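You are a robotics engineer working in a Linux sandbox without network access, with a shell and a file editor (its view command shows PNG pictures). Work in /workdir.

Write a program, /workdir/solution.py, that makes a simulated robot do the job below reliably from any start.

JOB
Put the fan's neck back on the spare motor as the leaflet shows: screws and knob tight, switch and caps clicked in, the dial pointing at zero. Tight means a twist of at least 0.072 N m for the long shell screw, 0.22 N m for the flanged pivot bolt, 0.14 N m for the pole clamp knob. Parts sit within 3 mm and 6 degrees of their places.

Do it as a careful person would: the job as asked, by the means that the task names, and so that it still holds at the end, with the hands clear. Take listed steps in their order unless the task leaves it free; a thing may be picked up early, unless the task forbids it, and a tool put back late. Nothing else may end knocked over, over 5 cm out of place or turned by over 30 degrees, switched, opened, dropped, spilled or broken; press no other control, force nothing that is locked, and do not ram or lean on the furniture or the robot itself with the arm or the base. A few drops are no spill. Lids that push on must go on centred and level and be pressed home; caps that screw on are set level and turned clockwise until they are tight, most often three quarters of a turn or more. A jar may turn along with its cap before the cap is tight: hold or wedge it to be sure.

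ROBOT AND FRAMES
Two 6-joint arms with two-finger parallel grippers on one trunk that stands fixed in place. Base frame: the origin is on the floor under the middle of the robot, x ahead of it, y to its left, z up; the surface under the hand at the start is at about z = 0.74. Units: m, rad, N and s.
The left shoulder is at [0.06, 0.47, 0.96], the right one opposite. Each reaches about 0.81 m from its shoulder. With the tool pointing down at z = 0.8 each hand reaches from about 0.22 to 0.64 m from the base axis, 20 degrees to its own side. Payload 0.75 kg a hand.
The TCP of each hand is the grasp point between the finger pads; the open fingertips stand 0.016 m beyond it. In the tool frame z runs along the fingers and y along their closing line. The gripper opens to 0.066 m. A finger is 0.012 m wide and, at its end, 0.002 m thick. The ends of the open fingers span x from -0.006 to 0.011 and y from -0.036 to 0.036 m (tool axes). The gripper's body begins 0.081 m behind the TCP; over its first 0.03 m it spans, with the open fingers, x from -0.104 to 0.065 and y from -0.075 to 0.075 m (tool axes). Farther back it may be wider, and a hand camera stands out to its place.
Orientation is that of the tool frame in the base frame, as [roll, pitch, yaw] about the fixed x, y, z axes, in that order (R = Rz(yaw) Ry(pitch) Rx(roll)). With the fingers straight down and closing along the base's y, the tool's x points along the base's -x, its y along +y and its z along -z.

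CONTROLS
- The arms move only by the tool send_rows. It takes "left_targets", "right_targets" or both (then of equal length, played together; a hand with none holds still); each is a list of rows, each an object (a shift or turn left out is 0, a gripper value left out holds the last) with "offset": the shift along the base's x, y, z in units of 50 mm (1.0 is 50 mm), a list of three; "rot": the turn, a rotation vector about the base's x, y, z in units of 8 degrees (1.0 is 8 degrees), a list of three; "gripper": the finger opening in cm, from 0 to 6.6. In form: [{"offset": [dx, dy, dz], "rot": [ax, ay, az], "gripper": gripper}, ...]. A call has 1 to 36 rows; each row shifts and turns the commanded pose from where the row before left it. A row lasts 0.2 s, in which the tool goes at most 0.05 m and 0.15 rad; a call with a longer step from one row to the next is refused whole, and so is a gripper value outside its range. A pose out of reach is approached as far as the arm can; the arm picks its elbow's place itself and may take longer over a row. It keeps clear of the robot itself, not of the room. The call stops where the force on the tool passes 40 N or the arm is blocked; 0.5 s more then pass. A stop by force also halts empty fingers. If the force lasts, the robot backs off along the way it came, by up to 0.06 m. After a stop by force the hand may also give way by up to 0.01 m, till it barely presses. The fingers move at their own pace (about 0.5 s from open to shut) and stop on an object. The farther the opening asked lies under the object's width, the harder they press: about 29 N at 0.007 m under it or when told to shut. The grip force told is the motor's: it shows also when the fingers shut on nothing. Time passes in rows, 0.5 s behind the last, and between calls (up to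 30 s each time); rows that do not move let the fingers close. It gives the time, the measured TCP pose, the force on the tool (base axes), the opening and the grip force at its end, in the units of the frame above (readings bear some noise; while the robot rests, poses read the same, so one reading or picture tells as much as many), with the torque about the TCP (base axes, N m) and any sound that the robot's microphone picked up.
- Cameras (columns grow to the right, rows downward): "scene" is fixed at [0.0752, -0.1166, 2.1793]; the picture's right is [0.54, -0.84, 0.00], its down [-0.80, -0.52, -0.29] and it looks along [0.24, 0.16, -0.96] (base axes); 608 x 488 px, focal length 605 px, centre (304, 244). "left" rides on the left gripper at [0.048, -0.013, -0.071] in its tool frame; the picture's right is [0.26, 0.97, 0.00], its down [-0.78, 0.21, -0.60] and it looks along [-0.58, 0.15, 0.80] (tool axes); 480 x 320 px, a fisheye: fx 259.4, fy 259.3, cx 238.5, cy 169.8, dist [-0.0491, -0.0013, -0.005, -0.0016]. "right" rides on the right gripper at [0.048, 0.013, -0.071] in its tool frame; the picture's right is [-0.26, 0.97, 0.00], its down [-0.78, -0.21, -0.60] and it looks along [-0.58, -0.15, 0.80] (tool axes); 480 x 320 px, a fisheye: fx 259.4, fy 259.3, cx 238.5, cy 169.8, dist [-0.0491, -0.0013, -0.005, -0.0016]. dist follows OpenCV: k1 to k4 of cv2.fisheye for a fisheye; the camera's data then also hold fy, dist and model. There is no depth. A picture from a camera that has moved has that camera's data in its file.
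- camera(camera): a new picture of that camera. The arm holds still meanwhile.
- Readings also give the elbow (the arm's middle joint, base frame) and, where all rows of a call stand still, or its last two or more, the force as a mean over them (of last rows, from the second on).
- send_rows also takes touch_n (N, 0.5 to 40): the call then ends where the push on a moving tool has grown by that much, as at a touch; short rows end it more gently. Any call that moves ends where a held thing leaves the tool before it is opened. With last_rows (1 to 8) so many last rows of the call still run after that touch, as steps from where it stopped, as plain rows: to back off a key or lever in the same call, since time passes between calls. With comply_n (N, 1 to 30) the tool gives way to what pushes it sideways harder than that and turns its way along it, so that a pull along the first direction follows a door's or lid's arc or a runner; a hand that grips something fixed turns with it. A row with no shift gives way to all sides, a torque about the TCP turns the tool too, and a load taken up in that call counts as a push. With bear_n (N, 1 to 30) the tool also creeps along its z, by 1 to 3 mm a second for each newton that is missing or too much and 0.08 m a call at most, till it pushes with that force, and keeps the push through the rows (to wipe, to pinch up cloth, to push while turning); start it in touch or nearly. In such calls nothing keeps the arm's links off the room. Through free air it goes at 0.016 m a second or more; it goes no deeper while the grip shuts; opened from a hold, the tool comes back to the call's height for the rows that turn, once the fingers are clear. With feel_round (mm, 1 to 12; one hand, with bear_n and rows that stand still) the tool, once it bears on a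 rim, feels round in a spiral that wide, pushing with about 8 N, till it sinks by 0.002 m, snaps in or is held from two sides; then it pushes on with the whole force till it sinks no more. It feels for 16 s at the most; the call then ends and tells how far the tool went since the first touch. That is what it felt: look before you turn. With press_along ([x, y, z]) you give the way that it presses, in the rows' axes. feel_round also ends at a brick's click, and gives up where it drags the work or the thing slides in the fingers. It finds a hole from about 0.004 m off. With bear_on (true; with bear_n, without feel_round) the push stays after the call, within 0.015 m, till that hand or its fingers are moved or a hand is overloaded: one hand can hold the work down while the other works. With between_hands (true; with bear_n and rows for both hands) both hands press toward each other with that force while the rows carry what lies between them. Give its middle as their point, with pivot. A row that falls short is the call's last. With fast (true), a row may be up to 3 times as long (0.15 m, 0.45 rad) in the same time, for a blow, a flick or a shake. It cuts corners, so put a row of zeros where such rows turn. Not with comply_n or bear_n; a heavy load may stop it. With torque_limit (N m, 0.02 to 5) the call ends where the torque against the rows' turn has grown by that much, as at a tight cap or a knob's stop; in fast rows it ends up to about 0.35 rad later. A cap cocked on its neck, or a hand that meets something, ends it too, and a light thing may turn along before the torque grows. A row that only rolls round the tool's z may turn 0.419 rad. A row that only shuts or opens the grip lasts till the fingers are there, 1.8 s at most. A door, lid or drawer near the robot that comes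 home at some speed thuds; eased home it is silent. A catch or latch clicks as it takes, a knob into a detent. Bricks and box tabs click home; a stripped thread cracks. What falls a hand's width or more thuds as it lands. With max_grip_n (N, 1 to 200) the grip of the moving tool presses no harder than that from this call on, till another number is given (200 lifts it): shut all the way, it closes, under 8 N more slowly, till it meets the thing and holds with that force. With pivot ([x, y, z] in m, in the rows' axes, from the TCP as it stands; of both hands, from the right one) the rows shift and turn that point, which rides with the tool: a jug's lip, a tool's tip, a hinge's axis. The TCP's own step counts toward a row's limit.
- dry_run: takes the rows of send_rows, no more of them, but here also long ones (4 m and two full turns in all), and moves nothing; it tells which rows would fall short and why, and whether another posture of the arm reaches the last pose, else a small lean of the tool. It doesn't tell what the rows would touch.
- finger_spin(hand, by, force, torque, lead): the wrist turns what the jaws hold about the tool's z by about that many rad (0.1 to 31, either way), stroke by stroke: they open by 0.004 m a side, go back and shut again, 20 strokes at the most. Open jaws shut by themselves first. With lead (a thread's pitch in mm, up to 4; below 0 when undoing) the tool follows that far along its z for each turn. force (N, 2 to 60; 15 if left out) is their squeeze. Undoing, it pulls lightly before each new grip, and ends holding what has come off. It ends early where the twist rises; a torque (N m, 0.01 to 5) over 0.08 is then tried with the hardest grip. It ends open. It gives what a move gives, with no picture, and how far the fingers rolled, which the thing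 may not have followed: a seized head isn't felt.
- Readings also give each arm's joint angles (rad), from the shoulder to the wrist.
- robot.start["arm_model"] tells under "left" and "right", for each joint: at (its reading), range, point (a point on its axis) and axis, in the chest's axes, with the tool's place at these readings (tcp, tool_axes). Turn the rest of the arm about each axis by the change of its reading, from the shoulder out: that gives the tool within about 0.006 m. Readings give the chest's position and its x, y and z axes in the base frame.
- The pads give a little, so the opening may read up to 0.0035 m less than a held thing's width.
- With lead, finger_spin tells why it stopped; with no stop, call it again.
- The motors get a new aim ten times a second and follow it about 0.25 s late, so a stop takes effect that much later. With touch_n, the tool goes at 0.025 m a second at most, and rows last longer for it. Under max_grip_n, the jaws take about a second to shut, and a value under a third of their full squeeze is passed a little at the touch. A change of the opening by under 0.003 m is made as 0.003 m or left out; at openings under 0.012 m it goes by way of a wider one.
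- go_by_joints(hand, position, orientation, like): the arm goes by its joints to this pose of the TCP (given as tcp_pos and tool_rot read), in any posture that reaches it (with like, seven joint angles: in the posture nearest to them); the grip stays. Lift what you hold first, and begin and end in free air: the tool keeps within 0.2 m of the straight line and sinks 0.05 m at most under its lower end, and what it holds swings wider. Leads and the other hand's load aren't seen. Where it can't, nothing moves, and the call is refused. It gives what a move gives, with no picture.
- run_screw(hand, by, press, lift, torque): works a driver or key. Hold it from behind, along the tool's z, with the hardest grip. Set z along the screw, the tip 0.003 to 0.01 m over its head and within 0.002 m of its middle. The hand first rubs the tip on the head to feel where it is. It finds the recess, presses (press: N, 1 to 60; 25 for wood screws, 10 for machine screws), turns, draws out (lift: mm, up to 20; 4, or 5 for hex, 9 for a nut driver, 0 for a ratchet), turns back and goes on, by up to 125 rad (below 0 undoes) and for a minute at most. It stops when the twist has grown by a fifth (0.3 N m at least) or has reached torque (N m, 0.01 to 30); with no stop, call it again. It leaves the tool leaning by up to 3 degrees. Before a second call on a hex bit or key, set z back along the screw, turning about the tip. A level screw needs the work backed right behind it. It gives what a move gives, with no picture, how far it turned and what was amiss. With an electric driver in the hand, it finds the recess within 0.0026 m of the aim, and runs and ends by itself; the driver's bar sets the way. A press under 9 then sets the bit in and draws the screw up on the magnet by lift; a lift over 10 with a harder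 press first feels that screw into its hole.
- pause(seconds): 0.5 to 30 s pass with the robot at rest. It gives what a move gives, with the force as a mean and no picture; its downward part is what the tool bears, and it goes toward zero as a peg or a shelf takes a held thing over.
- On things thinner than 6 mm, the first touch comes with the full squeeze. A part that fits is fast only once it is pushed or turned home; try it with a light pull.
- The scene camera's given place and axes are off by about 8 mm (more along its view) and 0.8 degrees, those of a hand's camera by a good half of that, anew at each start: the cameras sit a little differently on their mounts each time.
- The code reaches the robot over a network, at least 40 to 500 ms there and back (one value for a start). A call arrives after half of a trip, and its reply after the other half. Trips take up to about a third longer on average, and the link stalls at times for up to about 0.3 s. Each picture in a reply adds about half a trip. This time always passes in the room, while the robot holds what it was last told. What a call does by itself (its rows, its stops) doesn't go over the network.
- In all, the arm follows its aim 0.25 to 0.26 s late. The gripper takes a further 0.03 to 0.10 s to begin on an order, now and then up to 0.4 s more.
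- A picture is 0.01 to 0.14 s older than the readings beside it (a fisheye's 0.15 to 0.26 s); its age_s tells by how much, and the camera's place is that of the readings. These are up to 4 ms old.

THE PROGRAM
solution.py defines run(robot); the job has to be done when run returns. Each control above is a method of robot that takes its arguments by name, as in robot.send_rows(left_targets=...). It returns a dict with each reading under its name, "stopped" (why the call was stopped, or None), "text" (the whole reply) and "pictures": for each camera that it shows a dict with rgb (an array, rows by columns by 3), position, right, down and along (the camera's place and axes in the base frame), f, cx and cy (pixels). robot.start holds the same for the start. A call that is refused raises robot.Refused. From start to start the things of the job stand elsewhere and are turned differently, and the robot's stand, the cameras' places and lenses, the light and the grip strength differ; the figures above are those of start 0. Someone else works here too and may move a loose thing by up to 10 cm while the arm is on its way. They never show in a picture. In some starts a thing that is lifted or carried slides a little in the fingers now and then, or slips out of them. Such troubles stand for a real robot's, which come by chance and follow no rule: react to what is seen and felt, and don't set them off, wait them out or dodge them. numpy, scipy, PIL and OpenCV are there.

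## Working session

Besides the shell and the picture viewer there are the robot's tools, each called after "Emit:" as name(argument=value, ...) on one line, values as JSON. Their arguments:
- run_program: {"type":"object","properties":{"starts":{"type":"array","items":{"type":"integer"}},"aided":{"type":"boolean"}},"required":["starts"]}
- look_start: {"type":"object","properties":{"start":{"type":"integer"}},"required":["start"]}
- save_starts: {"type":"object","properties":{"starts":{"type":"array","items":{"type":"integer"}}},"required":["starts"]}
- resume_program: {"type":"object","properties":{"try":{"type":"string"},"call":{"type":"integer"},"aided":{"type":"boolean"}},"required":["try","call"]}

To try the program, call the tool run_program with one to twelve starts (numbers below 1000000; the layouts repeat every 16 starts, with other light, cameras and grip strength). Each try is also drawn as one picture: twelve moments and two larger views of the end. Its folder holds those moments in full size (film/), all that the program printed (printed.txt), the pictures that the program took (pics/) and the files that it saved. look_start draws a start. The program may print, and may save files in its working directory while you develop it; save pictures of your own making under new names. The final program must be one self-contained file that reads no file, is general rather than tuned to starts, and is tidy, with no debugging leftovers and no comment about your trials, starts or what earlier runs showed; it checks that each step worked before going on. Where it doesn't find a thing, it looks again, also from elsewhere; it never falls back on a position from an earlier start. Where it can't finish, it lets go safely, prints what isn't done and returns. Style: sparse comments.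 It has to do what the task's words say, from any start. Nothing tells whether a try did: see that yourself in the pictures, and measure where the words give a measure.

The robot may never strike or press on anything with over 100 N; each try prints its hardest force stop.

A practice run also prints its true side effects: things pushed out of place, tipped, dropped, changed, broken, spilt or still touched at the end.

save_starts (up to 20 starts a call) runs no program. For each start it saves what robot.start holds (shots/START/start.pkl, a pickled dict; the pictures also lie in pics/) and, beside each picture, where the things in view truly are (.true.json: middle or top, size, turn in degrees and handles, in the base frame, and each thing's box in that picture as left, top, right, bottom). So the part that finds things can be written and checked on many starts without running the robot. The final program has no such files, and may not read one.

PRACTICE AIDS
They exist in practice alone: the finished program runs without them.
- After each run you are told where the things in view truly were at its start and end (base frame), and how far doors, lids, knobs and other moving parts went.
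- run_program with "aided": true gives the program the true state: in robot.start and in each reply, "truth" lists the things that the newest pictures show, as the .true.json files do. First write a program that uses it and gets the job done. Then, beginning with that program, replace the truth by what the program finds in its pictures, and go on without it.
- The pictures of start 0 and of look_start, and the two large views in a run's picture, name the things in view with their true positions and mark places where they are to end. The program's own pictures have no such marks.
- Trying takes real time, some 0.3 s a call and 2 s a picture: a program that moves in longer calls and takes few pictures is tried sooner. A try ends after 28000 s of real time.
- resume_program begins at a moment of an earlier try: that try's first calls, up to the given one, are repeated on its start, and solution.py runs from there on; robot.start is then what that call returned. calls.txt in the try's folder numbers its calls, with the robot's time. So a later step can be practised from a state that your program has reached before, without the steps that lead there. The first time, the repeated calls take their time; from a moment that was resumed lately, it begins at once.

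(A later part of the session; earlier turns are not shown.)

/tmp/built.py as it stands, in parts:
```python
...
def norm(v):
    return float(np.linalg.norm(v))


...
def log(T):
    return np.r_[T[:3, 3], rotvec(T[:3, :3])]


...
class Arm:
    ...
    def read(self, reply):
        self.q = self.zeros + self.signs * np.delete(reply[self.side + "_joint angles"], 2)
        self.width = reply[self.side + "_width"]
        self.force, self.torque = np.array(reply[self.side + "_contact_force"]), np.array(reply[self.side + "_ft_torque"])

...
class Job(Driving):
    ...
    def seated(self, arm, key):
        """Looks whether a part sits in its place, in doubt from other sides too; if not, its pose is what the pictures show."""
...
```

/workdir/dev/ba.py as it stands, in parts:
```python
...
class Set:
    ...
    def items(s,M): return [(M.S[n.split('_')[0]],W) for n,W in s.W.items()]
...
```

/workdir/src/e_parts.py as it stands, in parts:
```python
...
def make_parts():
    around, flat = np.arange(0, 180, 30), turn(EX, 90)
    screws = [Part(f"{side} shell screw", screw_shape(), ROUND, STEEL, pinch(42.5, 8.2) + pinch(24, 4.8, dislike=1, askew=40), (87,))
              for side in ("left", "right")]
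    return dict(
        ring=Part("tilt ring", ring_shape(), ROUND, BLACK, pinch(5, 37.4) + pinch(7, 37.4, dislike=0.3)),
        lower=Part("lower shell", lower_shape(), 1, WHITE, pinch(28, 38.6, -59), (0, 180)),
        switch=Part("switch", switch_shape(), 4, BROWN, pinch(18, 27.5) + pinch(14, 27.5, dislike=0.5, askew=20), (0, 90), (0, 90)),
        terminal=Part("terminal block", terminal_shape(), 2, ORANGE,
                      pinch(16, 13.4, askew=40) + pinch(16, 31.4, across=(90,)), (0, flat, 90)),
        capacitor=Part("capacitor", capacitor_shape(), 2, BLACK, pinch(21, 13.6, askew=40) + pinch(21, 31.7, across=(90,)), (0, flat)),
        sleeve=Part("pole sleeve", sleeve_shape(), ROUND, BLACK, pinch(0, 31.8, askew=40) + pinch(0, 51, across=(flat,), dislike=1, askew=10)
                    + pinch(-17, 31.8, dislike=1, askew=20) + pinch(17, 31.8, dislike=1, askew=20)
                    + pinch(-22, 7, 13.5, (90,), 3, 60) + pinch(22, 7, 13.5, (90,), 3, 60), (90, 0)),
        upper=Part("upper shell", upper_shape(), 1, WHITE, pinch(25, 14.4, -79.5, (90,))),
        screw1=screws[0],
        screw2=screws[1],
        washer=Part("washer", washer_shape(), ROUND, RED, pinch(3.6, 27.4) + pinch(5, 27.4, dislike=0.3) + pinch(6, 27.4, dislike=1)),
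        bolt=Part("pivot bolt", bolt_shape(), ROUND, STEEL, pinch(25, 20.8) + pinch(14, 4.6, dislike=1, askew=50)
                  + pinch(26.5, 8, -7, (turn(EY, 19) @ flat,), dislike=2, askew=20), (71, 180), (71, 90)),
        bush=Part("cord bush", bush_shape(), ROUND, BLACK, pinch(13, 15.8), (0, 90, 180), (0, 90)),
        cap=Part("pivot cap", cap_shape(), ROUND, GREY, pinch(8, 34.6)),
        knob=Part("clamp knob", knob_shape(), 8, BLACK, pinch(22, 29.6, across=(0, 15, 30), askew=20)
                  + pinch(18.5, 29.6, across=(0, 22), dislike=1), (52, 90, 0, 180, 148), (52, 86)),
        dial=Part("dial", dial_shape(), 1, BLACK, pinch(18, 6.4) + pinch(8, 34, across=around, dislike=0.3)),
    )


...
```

View /workdir/v/a.png

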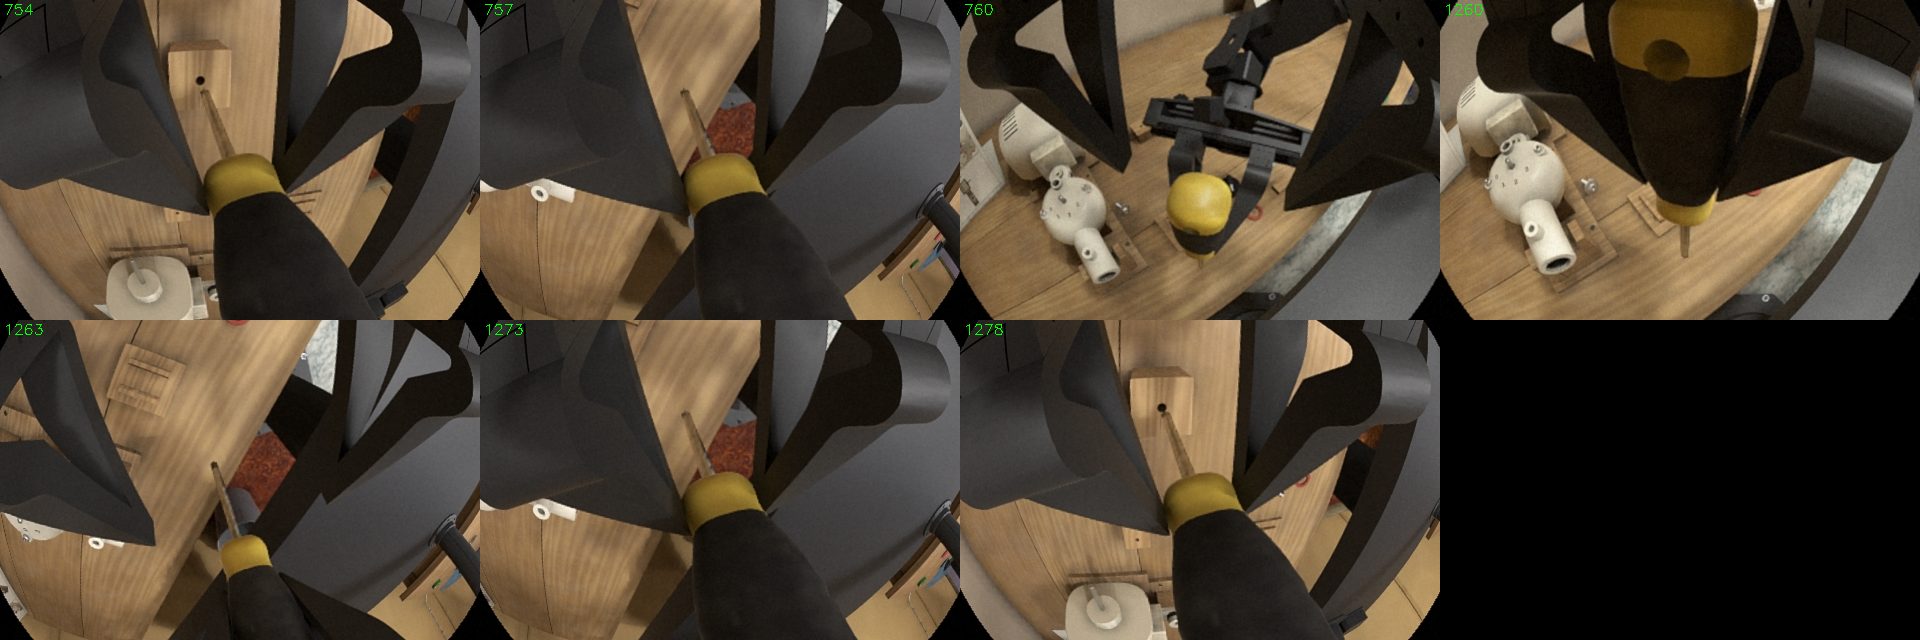

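```bash
cd /workdir; sed -i -E "s/\(0\.8, 0\), \(3, [0-9]+\), \(3, 100\)/(0.8, 0), (3, 5), (3, 100)/" src/b_shapes.py; W=140 dev/L 034_start71 "^1050" | tail -7; W=140 dev/L 034_start93 | tail -6;  W=150 dev/L 034_start93 "STEP screw1" "STEP turn_screw1"| cut -d' ' -f1,3- | sed 's/ shell screw//';  W=150 dev/L 034_start93 "STEP screw2" "STEP drive_screw1" "settled\|refine upper" | cut -d' ' -f1,3- | sed 's/ shell screw//' | head -14
```

```text
1061 1526s grasp screwdriver n 295 score 0.42 moved 0.3,-0.7,0.3 -0.9,-0.4,0.1 est-true 1.8,-4.2,1.8 tilt 10/97 yaw 26/-59.0
1061 1526s refine upper shell n 369 score 0.57 moved -0.1,-1.0,0.1 0.0,0.0,0.9 est-true -0.1,0.1,0.6 tilt 0/0 yaw 2/-89.0
1064 1530s grasp screwdriver n 270 score 0.50 moved -0.0,0.1,-0.0 0.1,0.0,-0.0 est-true 3.2,-3.7,1.9 tilt 1/87 yaw 38/112.0
1067 1536s refine screwdriver n 305 score 0.51 moved 1.2,1.4,-0.4 0.1,-0.2,2.1 est-true 2.3,-3.3,1.5 tilt 1/87 yaw 40/111.0
1069 1540s gripped 0.2,-0.1,-1.3 rot -0.3,-0.1,-0.1 F -8.1,-7.9,2.7 w 25.6 z 177.4
1070 1541s FAILED screw2 that lies out of reach
1070 1541s STEP end real 2377 cpu 110
920 1352s grasp screwdriver n 210 score 0.59 moved -1.9,-2.9,2.3 -5.5,2.9,-0.3 est-true -2.2,-3.4,2.1 tilt 21/102 yaw -31/-85.0
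920 1352s refine upper shell n 413 score 0.58 moved 0.5,1.3,0.1 0.1,-0.2,-0.2 est-true 1.1,0.8,0.9 tilt 0/0 yaw -1/-91.0
923 1358s grasp screwdriver n 206 score 0.63 moved -0.0,0.0,-0.1 0.0,0.1,-0.0 est-true 3.1,-3.9,0.6 tilt 2/87 yaw 37/86.0
926 1363s refine screwdriver n 0 score 0.00 moved 0.0,0.0,0.0 0.0,0.0,0.0 est-true -8.9,-13.9,4.6 tilt 2/85 yaw 37/86.0
926 1363s FAILED screw2 the screwdriver isn't where it was
926 1363s STEP end real 2074 cpu 113
329 STEP screw1 real 1116 cpu 100
329 route left 1.65 right direct tilt 23 slope 0 w 8 open 15
334 refine left n 92 score 0.34 moved 0.9,0.0,0.0 0.1,0.1,0.0 est-true 1.1,0.0,-0.0 tilt 0/0 yaw -0/-90.0
343 gripped -0.1,-0.1,-1.5 rot 0.2,-0.1,0.0 F -1.2,-1.3,4.7 w 7.8 z 58.2
354 grasp left n 124 score 0.33 moved 0.3,1.1,-0.8 1.1,-0.5,-0.0 est-true 1.1,0.6,-1.2 tilt 1/1 yaw -0/-90.0
357 grasp left n 118 score 0.32 moved -0.3,0.3,-0.3 -0.1,0.2,0.0 est-true -0.4,1.8,-0.8 tilt 0/1 yaw 46/-44.0
357 refine upper shell n 266 score 0.50 moved 0.4,0.1,-0.0 -0.2,0.1,0.2 est-true 0.5,-0.5,0.6 tilt 0/0 yaw 1/-89.0
377 inserted -0.7,-1.0,4.9 rot -0.4,0.2,0.0 F 2.6,5.3,5.1 w 7.8 z 125.8
381 refine left n 75 score 0.35 moved 0.7,-0.5,5.1 0.3,0.8,-0.0 est-true -0.5,-0.6,0.6 tilt 1/0 yaw 46/-45.0
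381 refine left n 75 score 0.28 moved -0.3,-0.8,4.6 -1.1,4.2,-0.1 est-true -1.5,-0.9,0.2 tilt 4/0 yaw 46/-45.0
381 STEP turn_screw1 real 1203 cpu 102
501 STEP screw2 real 1449 cpu 103
501 route right 0.58 right direct tilt 15 slope 0 w 8 open 15
506 refine right n 94 score 0.38 moved -0.1,-0.3,-0.0 0.1,0.1,0.0 est-true 0.2,-0.3,-0.1 tilt 0/0 yaw -0/-90.0
515 gripped 1.4,-0.9,0.2 rot -0.3,-0.6,0.2 F -2.2,-2.4,3.6 w 7.8 z 60.0
526 grasp right n 115 score 0.40 moved 0.7,2.2,-0.5 3.7,1.2,0.0 est-true 0.9,0.9,-1.6 tilt 4/3 yaw -0/-89.0
529 grasp right n 111 score 0.40 moved 2.2,2.4,-0.6 4.8,-4.1,1.1 est-true 3.0,2.3,-1.3 tilt 6/1 yaw 31/-60.0
535 inserted 0.9,0.8,36.6 rot 0.1,-0.1,-0.3 F 8.3,10.5,8.1 w 7.8 z 159.3
539 refine right n 59 score 0.30 moved -0.3,0.1,3.2 -0.1,-0.4,0.0 est-true -10.5,-15.3,-20.4 tilt 0/75 yaw 29/-45.0
539 refine right n 59 score 0.29 moved -0.0,0.2,4.1 0.8,-2.6,-0.0 est-true -10.2,-15.1,-19.5 tilt 3/75 yaw 29/-45.0
539 STEP turn_screw2 real 1496 cpu 104
557 stroke q5 -2.70 w 0.0 Fz -2 1.1,-1.8,0.0 tw 0.01 [0.438, 0.066, 0.827] -40.00
563 stroke q5 -2.71 w 0.0 Fz -0 0.2,0.1,-2.6 tw 0.01 [0.438, 0.066, 0.827] -40.00
577 stroke q5 -2.71 w 0.0 Fz 1 1.2,0.0,0.4 tw 0.01 [0.438, 0.066, 0.827] -40.00
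583 stroke q5 -2.71 w 0.0 Fz -1 0.2,0.4,-3.3 tw 0.01 [0.438, 0.066, 0.827] -40.00
```

```bash
cd /workdir
cat > dev/g1.py <<'E'
# stats of est-true by kind and part, and calls per step
import re,sys,glob,numpy as np,collections
S=collections.defaultdict(list); C=collections.defaultdict(dict)
for f in sorted(glob.glob('/workdir/runs/%s*/log.txt'%sys.argv[1])):
    s=f.split('start')[-1].split('/')[0]; t=open(f).read()
    for m in re.finditer(r'(\d+) \d+s grasp (.*?) n \d+ score (\S+) .*? est-true (\S+) tilt',t): S[m[2].split()[-1] if 'shell' not in m[2][-5:] else m[2]].append((s,int(m[1]),np.array(m[4].split(','),float),float(m[3])))
    st=re.findall(r'(\d+) \d+s STEP (\w+)',t)
    for (a,k),(b,_) in zip(st,st[1:]): C[k][s]=int(b)-int(a)
if 'g' in sys.argv[2]:
  for k,v in S.items():
    E=np.array([x[2] for x in v]); n=np.linalg.norm(E[:,:2],axis=1)
    print(k,len(v),'med %.1f score %.2f'%(np.median(n),np.median([x[3] for x in v])),' '.join('%s:%d=%.0f'%(x[0],x[1],e) for x,e in zip(v,n) if e>(2.4 if k!='screwdriver' else 8))[:230])
if 'c' in sys.argv[2]:
  ss=sorted({s for v in C.values() for s in v}); print(' '*13,*['%4s'%s for s in ss])
  for k,v in C.items(): print('%-13s'%k,*['%4s'%v.get(s,'') for s in ss])
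E
python dev/g1.py 034 gc
```

```text
ring 23 med 0.8 score 0.50 
lower shell 16 med 0.6 score 0.52 
switch 24 med 0.9 score 0.43 74:222=6 78:236=9
block 19 med 0.6 score 0.59 
capacitor 20 med 0.6 score 0.61 
sleeve 19 med 0.7 score 0.56 
upper shell 16 med 0.7 score 0.56 
screw 37 med 0.9 score 0.53 73:417=13 74:695=6 93:529=4
screwdriver 166 med 5.1 score 0.55 
washer 8 med 0.9 score 0.48 
bolt 8 med 1.1 score 0.46 78:1366=7 80:1361=3
bush 17 med 1.1 score 0.31 
cap 8 med 0.3 score 0.53 
knob 12 med 0.8 score 0.36 
                71   73   74   76   78   79   80   93
ring            41   55   62   37   82   77   67   31
lower           32   29   33   35   33   30   36   31
switch          61   54   86   63   80   30   64   60
terminal        34   61   77   38   33   38   65   28
capacitor       58   32   58   55   43   38   58   33
sleeve          30   31   66   64  102   34   39   30
upper           28   25   39   38   35   33   34   35
screw1          55   67   65   42   83   52   50   52
turn_screw1    103   63   99   89   60        72  120
screw2          55   80   42   56   57   44   49   38
turn_screw2    127   98   81  110  129  122  128  106
drive_screw1    60  331   65  128  178  331  261  113
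drive_screw2   313       331  103  249       296  168
washer                         45   55        38     
bolt                           45  131        79     
turn_bolt                      98   95        75     
drive_bolt                    289  199       198     
bush                           63   42       208     
cap                            69   44        56     
knob                          119   92        50     
turn_knob                     144  106        51     
```

```bash
cd /workdir; wc -l src/*; ls dev runs | head -150
```

```text
   307 src/a_geom.py
   194 src/b_shapes.py
   194 src/c_vision.py
   360 src/d_arm.py
   142 src/e_parts.py
   181 src/f_room.py
   193 src/g_hands.py
   334 src/h_search.py
   192 src/i_driver.py
   177 src/j_job.py
  2274 total
dev:
L
a2.py
a3.py
a4.py
a5.py
a6.py
a7.py
a8.py
aid.py
am.pkl
am.py
am2.py
am3.py
ba.py
base0.py
col0.py
d1.py
e1.py
e2.py
e3.py
e4.py
ed.py
fing.pkl
found
fr.py
g1.py
hooks.py
j1.py
j2.py
kin0.py
lg.py
lib.py
m_aided.py
m_e5.py
m_job.py
m_rec.py
m_x.py
mk.py
ov.py
p1.py
p10.py
p11.py
p12.py
p13.py
p14.py
p2.py
p3.py
p4.py
p5.py
p6.py
p7.py
p8.py
p9.py
q.py
refit.py
s1.py
s10.py
s11.py
s12.py
s2.py
s3.py
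s4.py
s5.py
s6.py
s7.py
s8.py
s9.py
sfm.py
state_5_0.pkl
state_5_11.pkl
state_5_7.pkl
t1.py
t2.py
t3.py
t4.py
t5.py
t6.py
tl.py
vis0.py

runs:
002_start1
003_start0
004_start0
004_start16
005_start0
005_start11
005_start7
006_start0
006_start16
007_start1
007_start4
008_start1
008_start17
009_start1
010_start1
010_start17
011_start1
011_start17
012_start17
013_start17
014_start17
015_start17
016_start17
017_start17
018_start17
019_start17
020_start17
021_start32
021_start33
021_start34
021_start35
021_start36
021_start37
021_start38
021_start39
021_start40
021_start41
021_start42
021_start43
022_start44
022_start45
022_start46
022_start47
023_start49
023_start51
023_start52
023_start63
024_start52
025_start52
026_start52
027_start52
028_start52
029_start52
030_start52
031_start52
032_start64
032_start65
032_start66
032_start67
032_start68
032_start77
033_start68
034_start69
034_start70
034_start71
034_start72
034_start73
034_start74
```

```bash
cd /workdir; cat src/j_job.py
```

```text
# ---------------------------------------------------------------- the job

PUSH = 32


class Job(Driving):
    def insert(self, arm, key, goal):
        """Sets the held part into its seat, feeling round for it where it doesn't go in; tells whether it did."""
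        part, seat = arm.held, SEATS[key]
        spin = max(part.turns, key=lambda spin: np.trace(inv(goal) @ self.seat_of(key) @ spin))
        self.go(arm, self.hover(arm, goal @ inv(arm.grasp), arm.width, seat.entry - seat.drop + 18 * MM))
        arm.clicked = False
        for aside in PECKS:
            self.check_seat(arm, key)
            goal = self.placing(arm, pose(aside + EZ * seat.drop) @ self.seat_of(key) @ spin[None], seat.lead)
            if goal is None:
                break
            T, lead = lifted(goal, -seat.drop) @ inv(arm.grasp), apply(arm.grasp, seat.lead)
            self.come_down(arm, lifted(T, seat.entry), 4 * MM, lead)
            note("picture", arm)
            arm.dip(lifted(T, seat.entry - 2.5 * MM), lead, 2)
            self.sink(arm, arm.height(T, lead) - (seat.drop or -1.5 * MM), lead)
            note("inserted", arm, T, lead)
            entered = arm.height(T, lead) < max(seat.entry - 3 * MM, 2.3 * MM)
            if seat.push:
                self.press(arm, PUSH, lead)
                note("inserted", arm, T, lead)
            if arm.clicked or entered:
                self.withdraw(arm)
                part.T = self.seat_of(key) @ spin
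                return True
            arm.glide(lifted(T, seat.entry + 6 * MM))
        arm.glide(self.hover(arm, arm.tool, arm.width, 10 * MM))
        return False

    def press_home(self, key):
        """Presses on a part's top with the fingertips; tells whether it clicked."""
        height, opening = SEATS[key].push
        arm, T = self.stance(apply(self.seat_of(key), EZ * height))
        self.go(arm, self.hover(arm, T, opening), opening)
        self.come_down(arm, T, 8 * MM, TIP, within=1 * MM)
        arm.clicked = False
        self.sink(arm, 10 * MM, TIP)
        self.press(arm, PUSH, TIP)
        note("inserted", arm, T, TIP)
        self.withdraw(arm)
        return arm.clicked

    def seated(self, arm, key):
        """Looks whether a part sits in its place, in doubt from other sides too; if not, its pose is what the pictures show."""
        part, seat, pictures = self.parts[key], SEATS[key], [self.look(arm)]
        T = lifted(part.T, seat.drop * bool(seat.thread))
        for again in (True, False):
            home, astray = (Fit(part.shape, T, part.doubt(T, *doubt), pictures, self.things(part), (3, 2, 1))
                            for doubt in (((0.6, 0.6, 0.6 + 2 * bool(seat.thread)), 1), (3, 6)))
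            note("refine", part, pictures, home)
            note("refine", part, pictures, astray)
            near = norm(apply(astray.T - T, part.shape.middle)) < 2.5 * MM and angle(astray.T[:3, 2], T[:3, 2]) < 5
            good = home.score > max(0.15, 0.75 * astray.score) or near and astray.score > 0.2
            if good or not again:
                part.T = home.T if good else astray.T
                return good
            top = np.r_[apply(T, part.shape.middle)[:2], apply(T, part.points)[:, 2].max() + 15 * MM]
            pictures += self.tour(top[None], np.ones(1), 2, 0.12)

    def confirm(self, arm, key):
        self.parts[key].fitted = self.seated(arm, key) and (not SEATS[key].push or self.press_home(key))
        return self.parts[key].fitted

    def seats(self, key):
        return lifted(self.seat_of(key), SEATS[key].drop) @ self.parts[key].turns

    def advance(self, key):
        """Moves a part one leg toward its seat; tells whether it is in there now."""
        part, seat = self.parts[key], SEATS[key]
        if part.fitted:
            return True
        if part.T is None:
            self.regain(part)
        take, stops = self.route(part, self.seats(key))
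        note("route", part, take, stops)
        if not np.isfinite(take.cost):
            return self.make_room(key)
        self.take(part, take)
        goal = None if stops else self.placing(take.arm, self.seats(key), seat.lead)
        if goal is None or not self.insert(take.arm, key, goal):
            self.set_down(take.arm, stops or self.stops(part, self.seats(key), self.things()))
            return False
        part.fitted = take.arm.clicked
        return part.fitted or self.confirm(take.arm, key)

    def move_aside(self, key, obstacles=()):
        part = self.parts[key]
        take = self.snatch(part, self.things(part))
        note("route", part, take, True)
        if not np.isfinite(take.cost):
            return self.make_room(key)
        things = [*self.things(), *obstacles]
        self.take(part, take)
        poses, there, _ = self.stops(part, part.T[None], things, (0.3, 0.38, -0.25))
        self.set_down(take.arm, (poses, there, 3 * (poses[:, 0, 2, 2] != part.stays[0][2, 2])))
        return True

    def make_room(self, key):
        """Moves the loose part aside that lies nearest to one which can't be taken."""
        part = self.parts[key]
        gaps = {k: self.distance(apply(part.T, part.points), [(p.shape, p.T)]).min() for k, p in self.parts.items()
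                if p is not part and p.T is not None and not p.fitted and k not in SCREW_HOLES}
        for other in sorted(gaps, key=gaps.get):
            if gaps[other] < FAR and np.isfinite(self.snatch(self.parts[other], self.things(self.parts[other])).cost):
                self.persist(other, self.move_aside)
                return False
        raise Trouble(f"there is no way to take the {part.name}")

    def clear_cradle(self):
        """Moves the parts aside that the shells would come to stand over."""
        lower = self.seat_of("lower")
        shells = [(self.parts["lower"].shape, lower), (self.parts["upper"].shape, lower @ SEATS["upper"].T)]
        fixed = self.things(*self.parts.values())
        for key, part in self.parts.items():
            if part.T is None or part.fitted or key in ("lower", *SCREW_HOLES):
                continue
            if self.distance(apply(part.T, part.points), shells, 0.13).min() < 0.12:
                later = self.snatch(part, fixed + shells[:1 + (SEATS[key].base != "lower")], 4)
                if later.cost > self.snatch(part, fixed, 4).cost + 2:
                    self.persist(key, functools.partial(self.move_aside, obstacles=shells))

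    def recover(self, key):
        """Frees the hands after a mishap, and finds the part again."""
        part, arm = self.parts[key], self.busy
        if any(arm.held is self.driver for arm in self.arms):
            return arm.glide(lifted(arm.tool, 15 * MM))
        if arm.held is not None:
            arm.grip(0)
            if arm.width > EMPTY:
                arm.glide(self.hover(arm, arm.tool, arm.width, 10 * MM))
                self.check_grasp(arm, self.look(arm))
                return self.set_down(arm, self.stops(part, self.seats(key), self.things()))
        self.withdraw(arm)
        if part.T is not None and not part.fitted and norm(apply(part.T - self.seat_of(key), part.shape.middle)[:2]) < 8 * MM:
            part.T = max(self.seat_of(key) @ part.turns, key=lambda T: np.trace(inv(T) @ part.T))
            self.confirm(arm, key)
        if not part.fitted:
            self.regain(part)

    def persist(self, key, step):
        """Repeats a step till it tells that it is done, recovering from mishaps between."""
        mishaps, troubled = [], False
        note("key", key)
        for _ in range(12):
            try:
                if troubled:
                    self.recover(key)
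                troubled = False
                if step(key):
                    return
            except (Trouble, self.robot.Refused) as trouble:
                note("TROUBLE", trouble)
                mishaps.append(trouble)
                troubled = True
                if len(mishaps) > 4:
                    break
        raise Trouble(mishaps[-1] if mishaps else f"the {self.parts[key].name} doesn't go into its place")

    def fit_part(self, key):
        if key == "lower":
            self.clear_cradle()
        self.persist(key, self.advance)
        if SEATS[key].thread:
            note("snapshot", "turn_" + key)
            self.persist(key, self.twirl)
        for fastener in dict(screw2=("screw1", "screw2"), bolt=("bolt",)).get(key, ()):
            note("snapshot", "drive_" + fastener)
            self.persist(fastener, self.drive)
        self.stow_driver()
```

```bash
cd /workdir; cat src/g_hands.py
```

```text
# ---------------------------------------------------------------- taking and setting down

EMPTY = 1.5 * MM
PECKS = [np.zeros(3)] * 2 + [turn(EZ, a)[:3, 0] * r * MM for r, step in ((1.2, 90), (2.2, 60)) for a in range(0, 360, step)]


class Hands(Room):
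    """Looks, takes parts and sets them down."""

    def parked(self, arm):
        return arm.nominal_joints(pose([0.3, arm.shoulder[1], TABLE + 0.27]) @ DOWN)

    def go(self, arm, T, opening=None):
        for other in self.arms:
            if other is not arm and other.held is None:
                self.park(other)
        q = arm.joints(T)
        if not arm.allows(q):
            raise Trouble("that lies out of reach")
        self.travel(arm, q, opening)

    def park(self, arm):
        if np.abs(arm.q - self.parked(arm))[:3].max() > 0.1:
            self.travel(arm, np.r_[self.parked(arm)[:5], np.clip(arm.q[5], -0.5, 0.5)])

    def sight_bench(self, picture):
        arm = picture.arm
        arm.place(picture)
        search = WIDE_SEARCH if len(arm.sightings) < 10 else {}
        return arm.learn(picture, self.bench.T, arm.compare(picture, self.bench.shape, self.bench.T, self.things(self.bench), **search))

    def look(self, arm):
        picture = arm.picture()
        if arm.held is not None:
            picture.blockers.append((arm.held.shape, inv(arm.eye(None)) @ arm.grasp))
        self.sight_bench(picture)
        return picture

    def refine(self, part, pictures, mm, degrees, blurs=(2, 1)):
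        fit = Fit(part.shape, part.T, part.doubt(part.T, mm, degrees), pictures, self.things(part), blurs)
        note("refine", part, pictures, fit)
        if fit.count > 20 and fit.score > 0.25:
            part.T = fit.T
        return fit

    def check_grasp(self, arm, picture, *guesses):
        """Measures how the held part sits in the fingers, in which it may have slid."""
        part, tool = arm.held, arm.true(picture.q)
        picture.blockers.pop()
        fit = Fit(part.shape, tool @ arm.grasp, part.doubt(arm.grasp, (0.7, 0.3, 0.7), (1.5, 2.5, 1.5)), [picture], self.things(), (2, 1))
        far = [shift(z=z) @ about(PAD, EY * a * DEG) @ arm.grasp for z, a in ((-6, 0), (6, 0), (12, 0), (0, -18), (0, 18))]
        for grasps in ((arm.grasp, *guesses), far):
            slid = max((Fit(part.shape, tool @ grasp, part.doubt(grasp, (2.5, 0.5, 2.5), (4, 10, 4), PAD), [picture], self.things(), (3, 2, 1))
                        for grasp in grasps), key=lambda fit: fit.score * (fit.count > 15))
            if slid.score > 1.2 * fit.score + 0.04 and slid.count > 0.5 * fit.count:
                fit = slid
        note("grasp", part, [picture], fit, tool @ arm.grasp)
        if fit.count > 15 and fit.score > 0.2:
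            arm.grasp = inv(tool) @ fit.T
        elif arm.width < EMPTY:
            raise Trouble(f"the {part.name} isn't in the fingers")
        picture.blockers.append((part.shape, inv(arm.eye(None)) @ arm.grasp))

    def seat_of(self, key):
        seat = SEATS[key]
        return self.parts.get(seat.base, self.bench).T @ seat.T

    def check_seat(self, arm, key):
        """Measures afresh what the hand holds and the shell that bears a part's seat."""
        picture = self.look(arm)
        if arm.held is not None:
            self.check_grasp(arm, picture)
        if SEATS[key].base:
            self.refine(self.parts[SEATS[key].base], [picture], (0.4, 0.7, 0.2), 0.3)

    def hover(self, arm, T, opening, least=25 * MM):
        """The lowest pose over T from which the hand can travel."""
        load = None if arm.held is None else apply(arm.grasp, arm.held.points)
        poses = np.array([lifted(T, h) for h in least + np.arange(0, 60, 5) * MM])
        q = arm.joints(poses)
        ok = arm.allows(q)
        if not ok.any():
            raise Trouble("that lies out of reach")
        return poses[ok][self.clearance(arm, q[ok], opening, self.things(), load, 18 * MM).argmax()]

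    def stance(self, point, tip=TIP, hover=30 * MM, arms=None, roll=0.0):
        """The arm and the pose with which a tip of the tool reaches a point most upright."""
        aslant = pose(R=rot(np.cross(unit(tip + EZ * self.busy.links[2]), EZ))) @ pose(-tip)
        for lean in np.arange(0, 30, 0.5):
            for arm in sorted(arms or self.arms, key=lambda arm: norm(point - arm.shoulder)):
                T = pose(point) @ turn(EZ, heading(point - arm.shoulder)) @ turn(EY, -lean) @ DOWN @ spun(2, roll) @ aslant
                if arm.stretch(arm.joints(lifted(T, hover))) < REACH - 3 * MM:
                    return arm, T
        raise Trouble("that lies out of reach")

    def roomiest(self, arm, T, least, most, things, enough=2 * MM):
        """The widest opening for which the fingers have room."""
        openings = np.minimum(np.linspace(most, least, 7), WIDEST)
        return openings[self.clearance(arm, np.tile(arm.joints(T), (7, 1)), openings, things, enough=enough).round(4).argmax()]

    def come_down(self, arm, T, above, point=PAD, opening=None, within=0.45 * MM):
        """Stops a height over T, from where a dip takes a point of the tool to its place."""
        q = arm.joints(T)
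        before = arm.true(q + np.eye(6)[1] * above / arm.jacobian(q, point)[2, 1])
        if arm.height(before) > 12 * MM:
            arm.glide(lifted(before, 8 * MM), 12 * MM, opening=opening)
        arm.glide(before, 3 * MM, opening=opening)
        arm.settle(T, point, within)
        note("settled", arm, T, point)

    def take(self, part, take):
        arm, before, width = take.arm, part.T, part.widths[take.grip]
        above = self.hover(arm, take.tool, take.opening, 30 * MM)
        self.go(arm, above, self.roomiest(arm, above, take.opening, WIDEST, self.things(), 15 * MM))
        if self.refine(part, [self.look(arm)], (1.5, 1.5, 0.5), (0.7, 0.7, 3)).score < 0.19:
            raise Trouble(f"the {part.name} isn't where it was")
        T = part.T @ inv(before) @ take.tool
        if part.fold > 4 or not arm.allows(arm.joints(T)):
            T = pose(apply(T, PAD) - apply(take.tool, PAD)) @ take.tool
        opening = self.roomiest(arm, T, take.opening - 2 * MM, take.opening + 9 * MM, self.things(part))
        self.come_down(arm, T, 5 * MM, opening=opening, within=0.7 * MM)
        arm.dip(T)
        arm.grip(0)
        note("gripped", arm, T, PAD)
        if arm.width < 0.5 * width - 4 * MM or arm.width > take.opening:
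            raise Trouble(f"the {part.name} isn't in the fingers")
        lying = inv(arm.tool) @ part.T
        grip = max(part.turns @ part.grips[take.grip], key=lambda grip: np.trace(lying @ grip))
        arm.held, arm.grasp = part, pose((apply(lying @ grip, PAD) - PAD) * [1, 0, 1]) @ inv(grip)
        if self.distance(apply(part.T, part.points), [(self.bench.shape, self.bench.T)]).min() < -3 * MM:
            arm.draw_out(18 * MM, 3 * MM)
        arm.glide(self.hover(arm, T, width, 30 * MM), 10 * MM, rest=1)
        self.check_grasp(arm, self.look(arm), lying)

    def placing(self, arm, poses, lead, costs=0, leans=(2, 4, 6)):
        """The handiest of some poses for the held part, or None. At need it leans about its point `lead`, as if turned in the fingers."""
        for lean, rise in ((0, 1), (0, 4), *((lean, 4) for lean in leans)):
            tools = np.concatenate([poses @ inv(arm.grasp) @ about(apply(arm.grasp, lead), EY * way * lean * DEG) for way in (1, -1)])
            cost = self.effort(arm, lifted(tools, rise * MM), arm.width + 4 * MM, self.things(), 35).reshape(2, -1) + costs
            if np.isfinite(cost).any():
                return tools[(cost.ravel() + 0.05 * np.abs(arm.joints(tools)[:, 5] - arm.q[5])).argmin()] @ arm.grasp
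        return None

    def sink(self, arm, depth, point=PAD, pace=4 * MM):
        """Lowers the tool straight by a depth, or till it bears."""
        T = lifted(arm.tool, -depth)
        for _ in range(20):
            left = arm.height(T)
            if left < 4 * MM or arm.bears():
                break
            arm.glide(lifted(T, max(left - pace, 2 * MM)), 2 * MM, free=False)
            note("sink", arm, T, PAD)
        return arm.dip(T, point, 2)

    def press(self, arm, force, point):
        """Bears straight down through a point of the tool till a click or a force, then eases off."""
        aim = arm.aim
        with contextlib.suppress(Trouble):
            for _ in range(8):
                missing = force - arm.force[2]
                if missing < 1.5 or arm.clicked:
                    break
                arm.play([arm.aim - arm.jacobian(arm.q, point)[2] * min(0.8 * missing, 10) / STIFFNESS])
                note("press", arm, arm.tool, PAD)
            arm.play([aim])

    def withdraw(self, arm):
        """Opens the jaws a little, lifts them clear and opens them as far as there is room."""
        T = arm.tool
        arm.grip(self.roomiest(arm, T, arm.width + 6 * MM, arm.width + 14 * MM, self.things()))
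        if arm.held is not None:
            arm.held.T, arm.held = T @ arm.grasp, None
        above = self.hover(arm, T, WIDEST, 25 * MM)
        arm.glide(above, 8 * MM)
        arm.grip(self.roomiest(arm, above, arm.width, WIDEST, self.things(), 10 * MM))

    def set_down(self, arm, stops):
        """Sets the held part down at the best of the stops, and makes sure of how it lies."""
        part, (poses, _, remaining) = arm.held, stops
        costs = np.repeat(np.minimum(remaining, 30), part.fold)
        goal = self.placing(arm, np.concatenate(poses), part.shape.middle, costs, (4, 8, 15, 25, 40, 60))
        T = self.stance(poses[0, 0, :3, 3], arms=[arm])[1] if goal is None else goal @ inv(arm.grasp)
        jaws = HAND[:, :3] + HAND[:, 3:4] * EY * arm.width
        T = lifted(T, TABLE - min(apply(T @ arm.grasp, part.points)[:, 2].min(), apply(T, jaws)[:, 2].min()))
        self.go(arm, self.hover(arm, T, arm.width))
        self.come_down(arm, T, 5 * MM, within=3 * MM)
        arm.dip(lifted(T, -1 * MM), ticks=2)
        self.withdraw(arm)
        part.T = part.settled(part.T, TABLE)
        if self.refine(part, [self.look(arm)], (2, 2, 0.1), (0.1, 0.1, 5)).score < 0.25:
            raise Trouble(f"the {part.name} doesn't lie as it was set down")
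```

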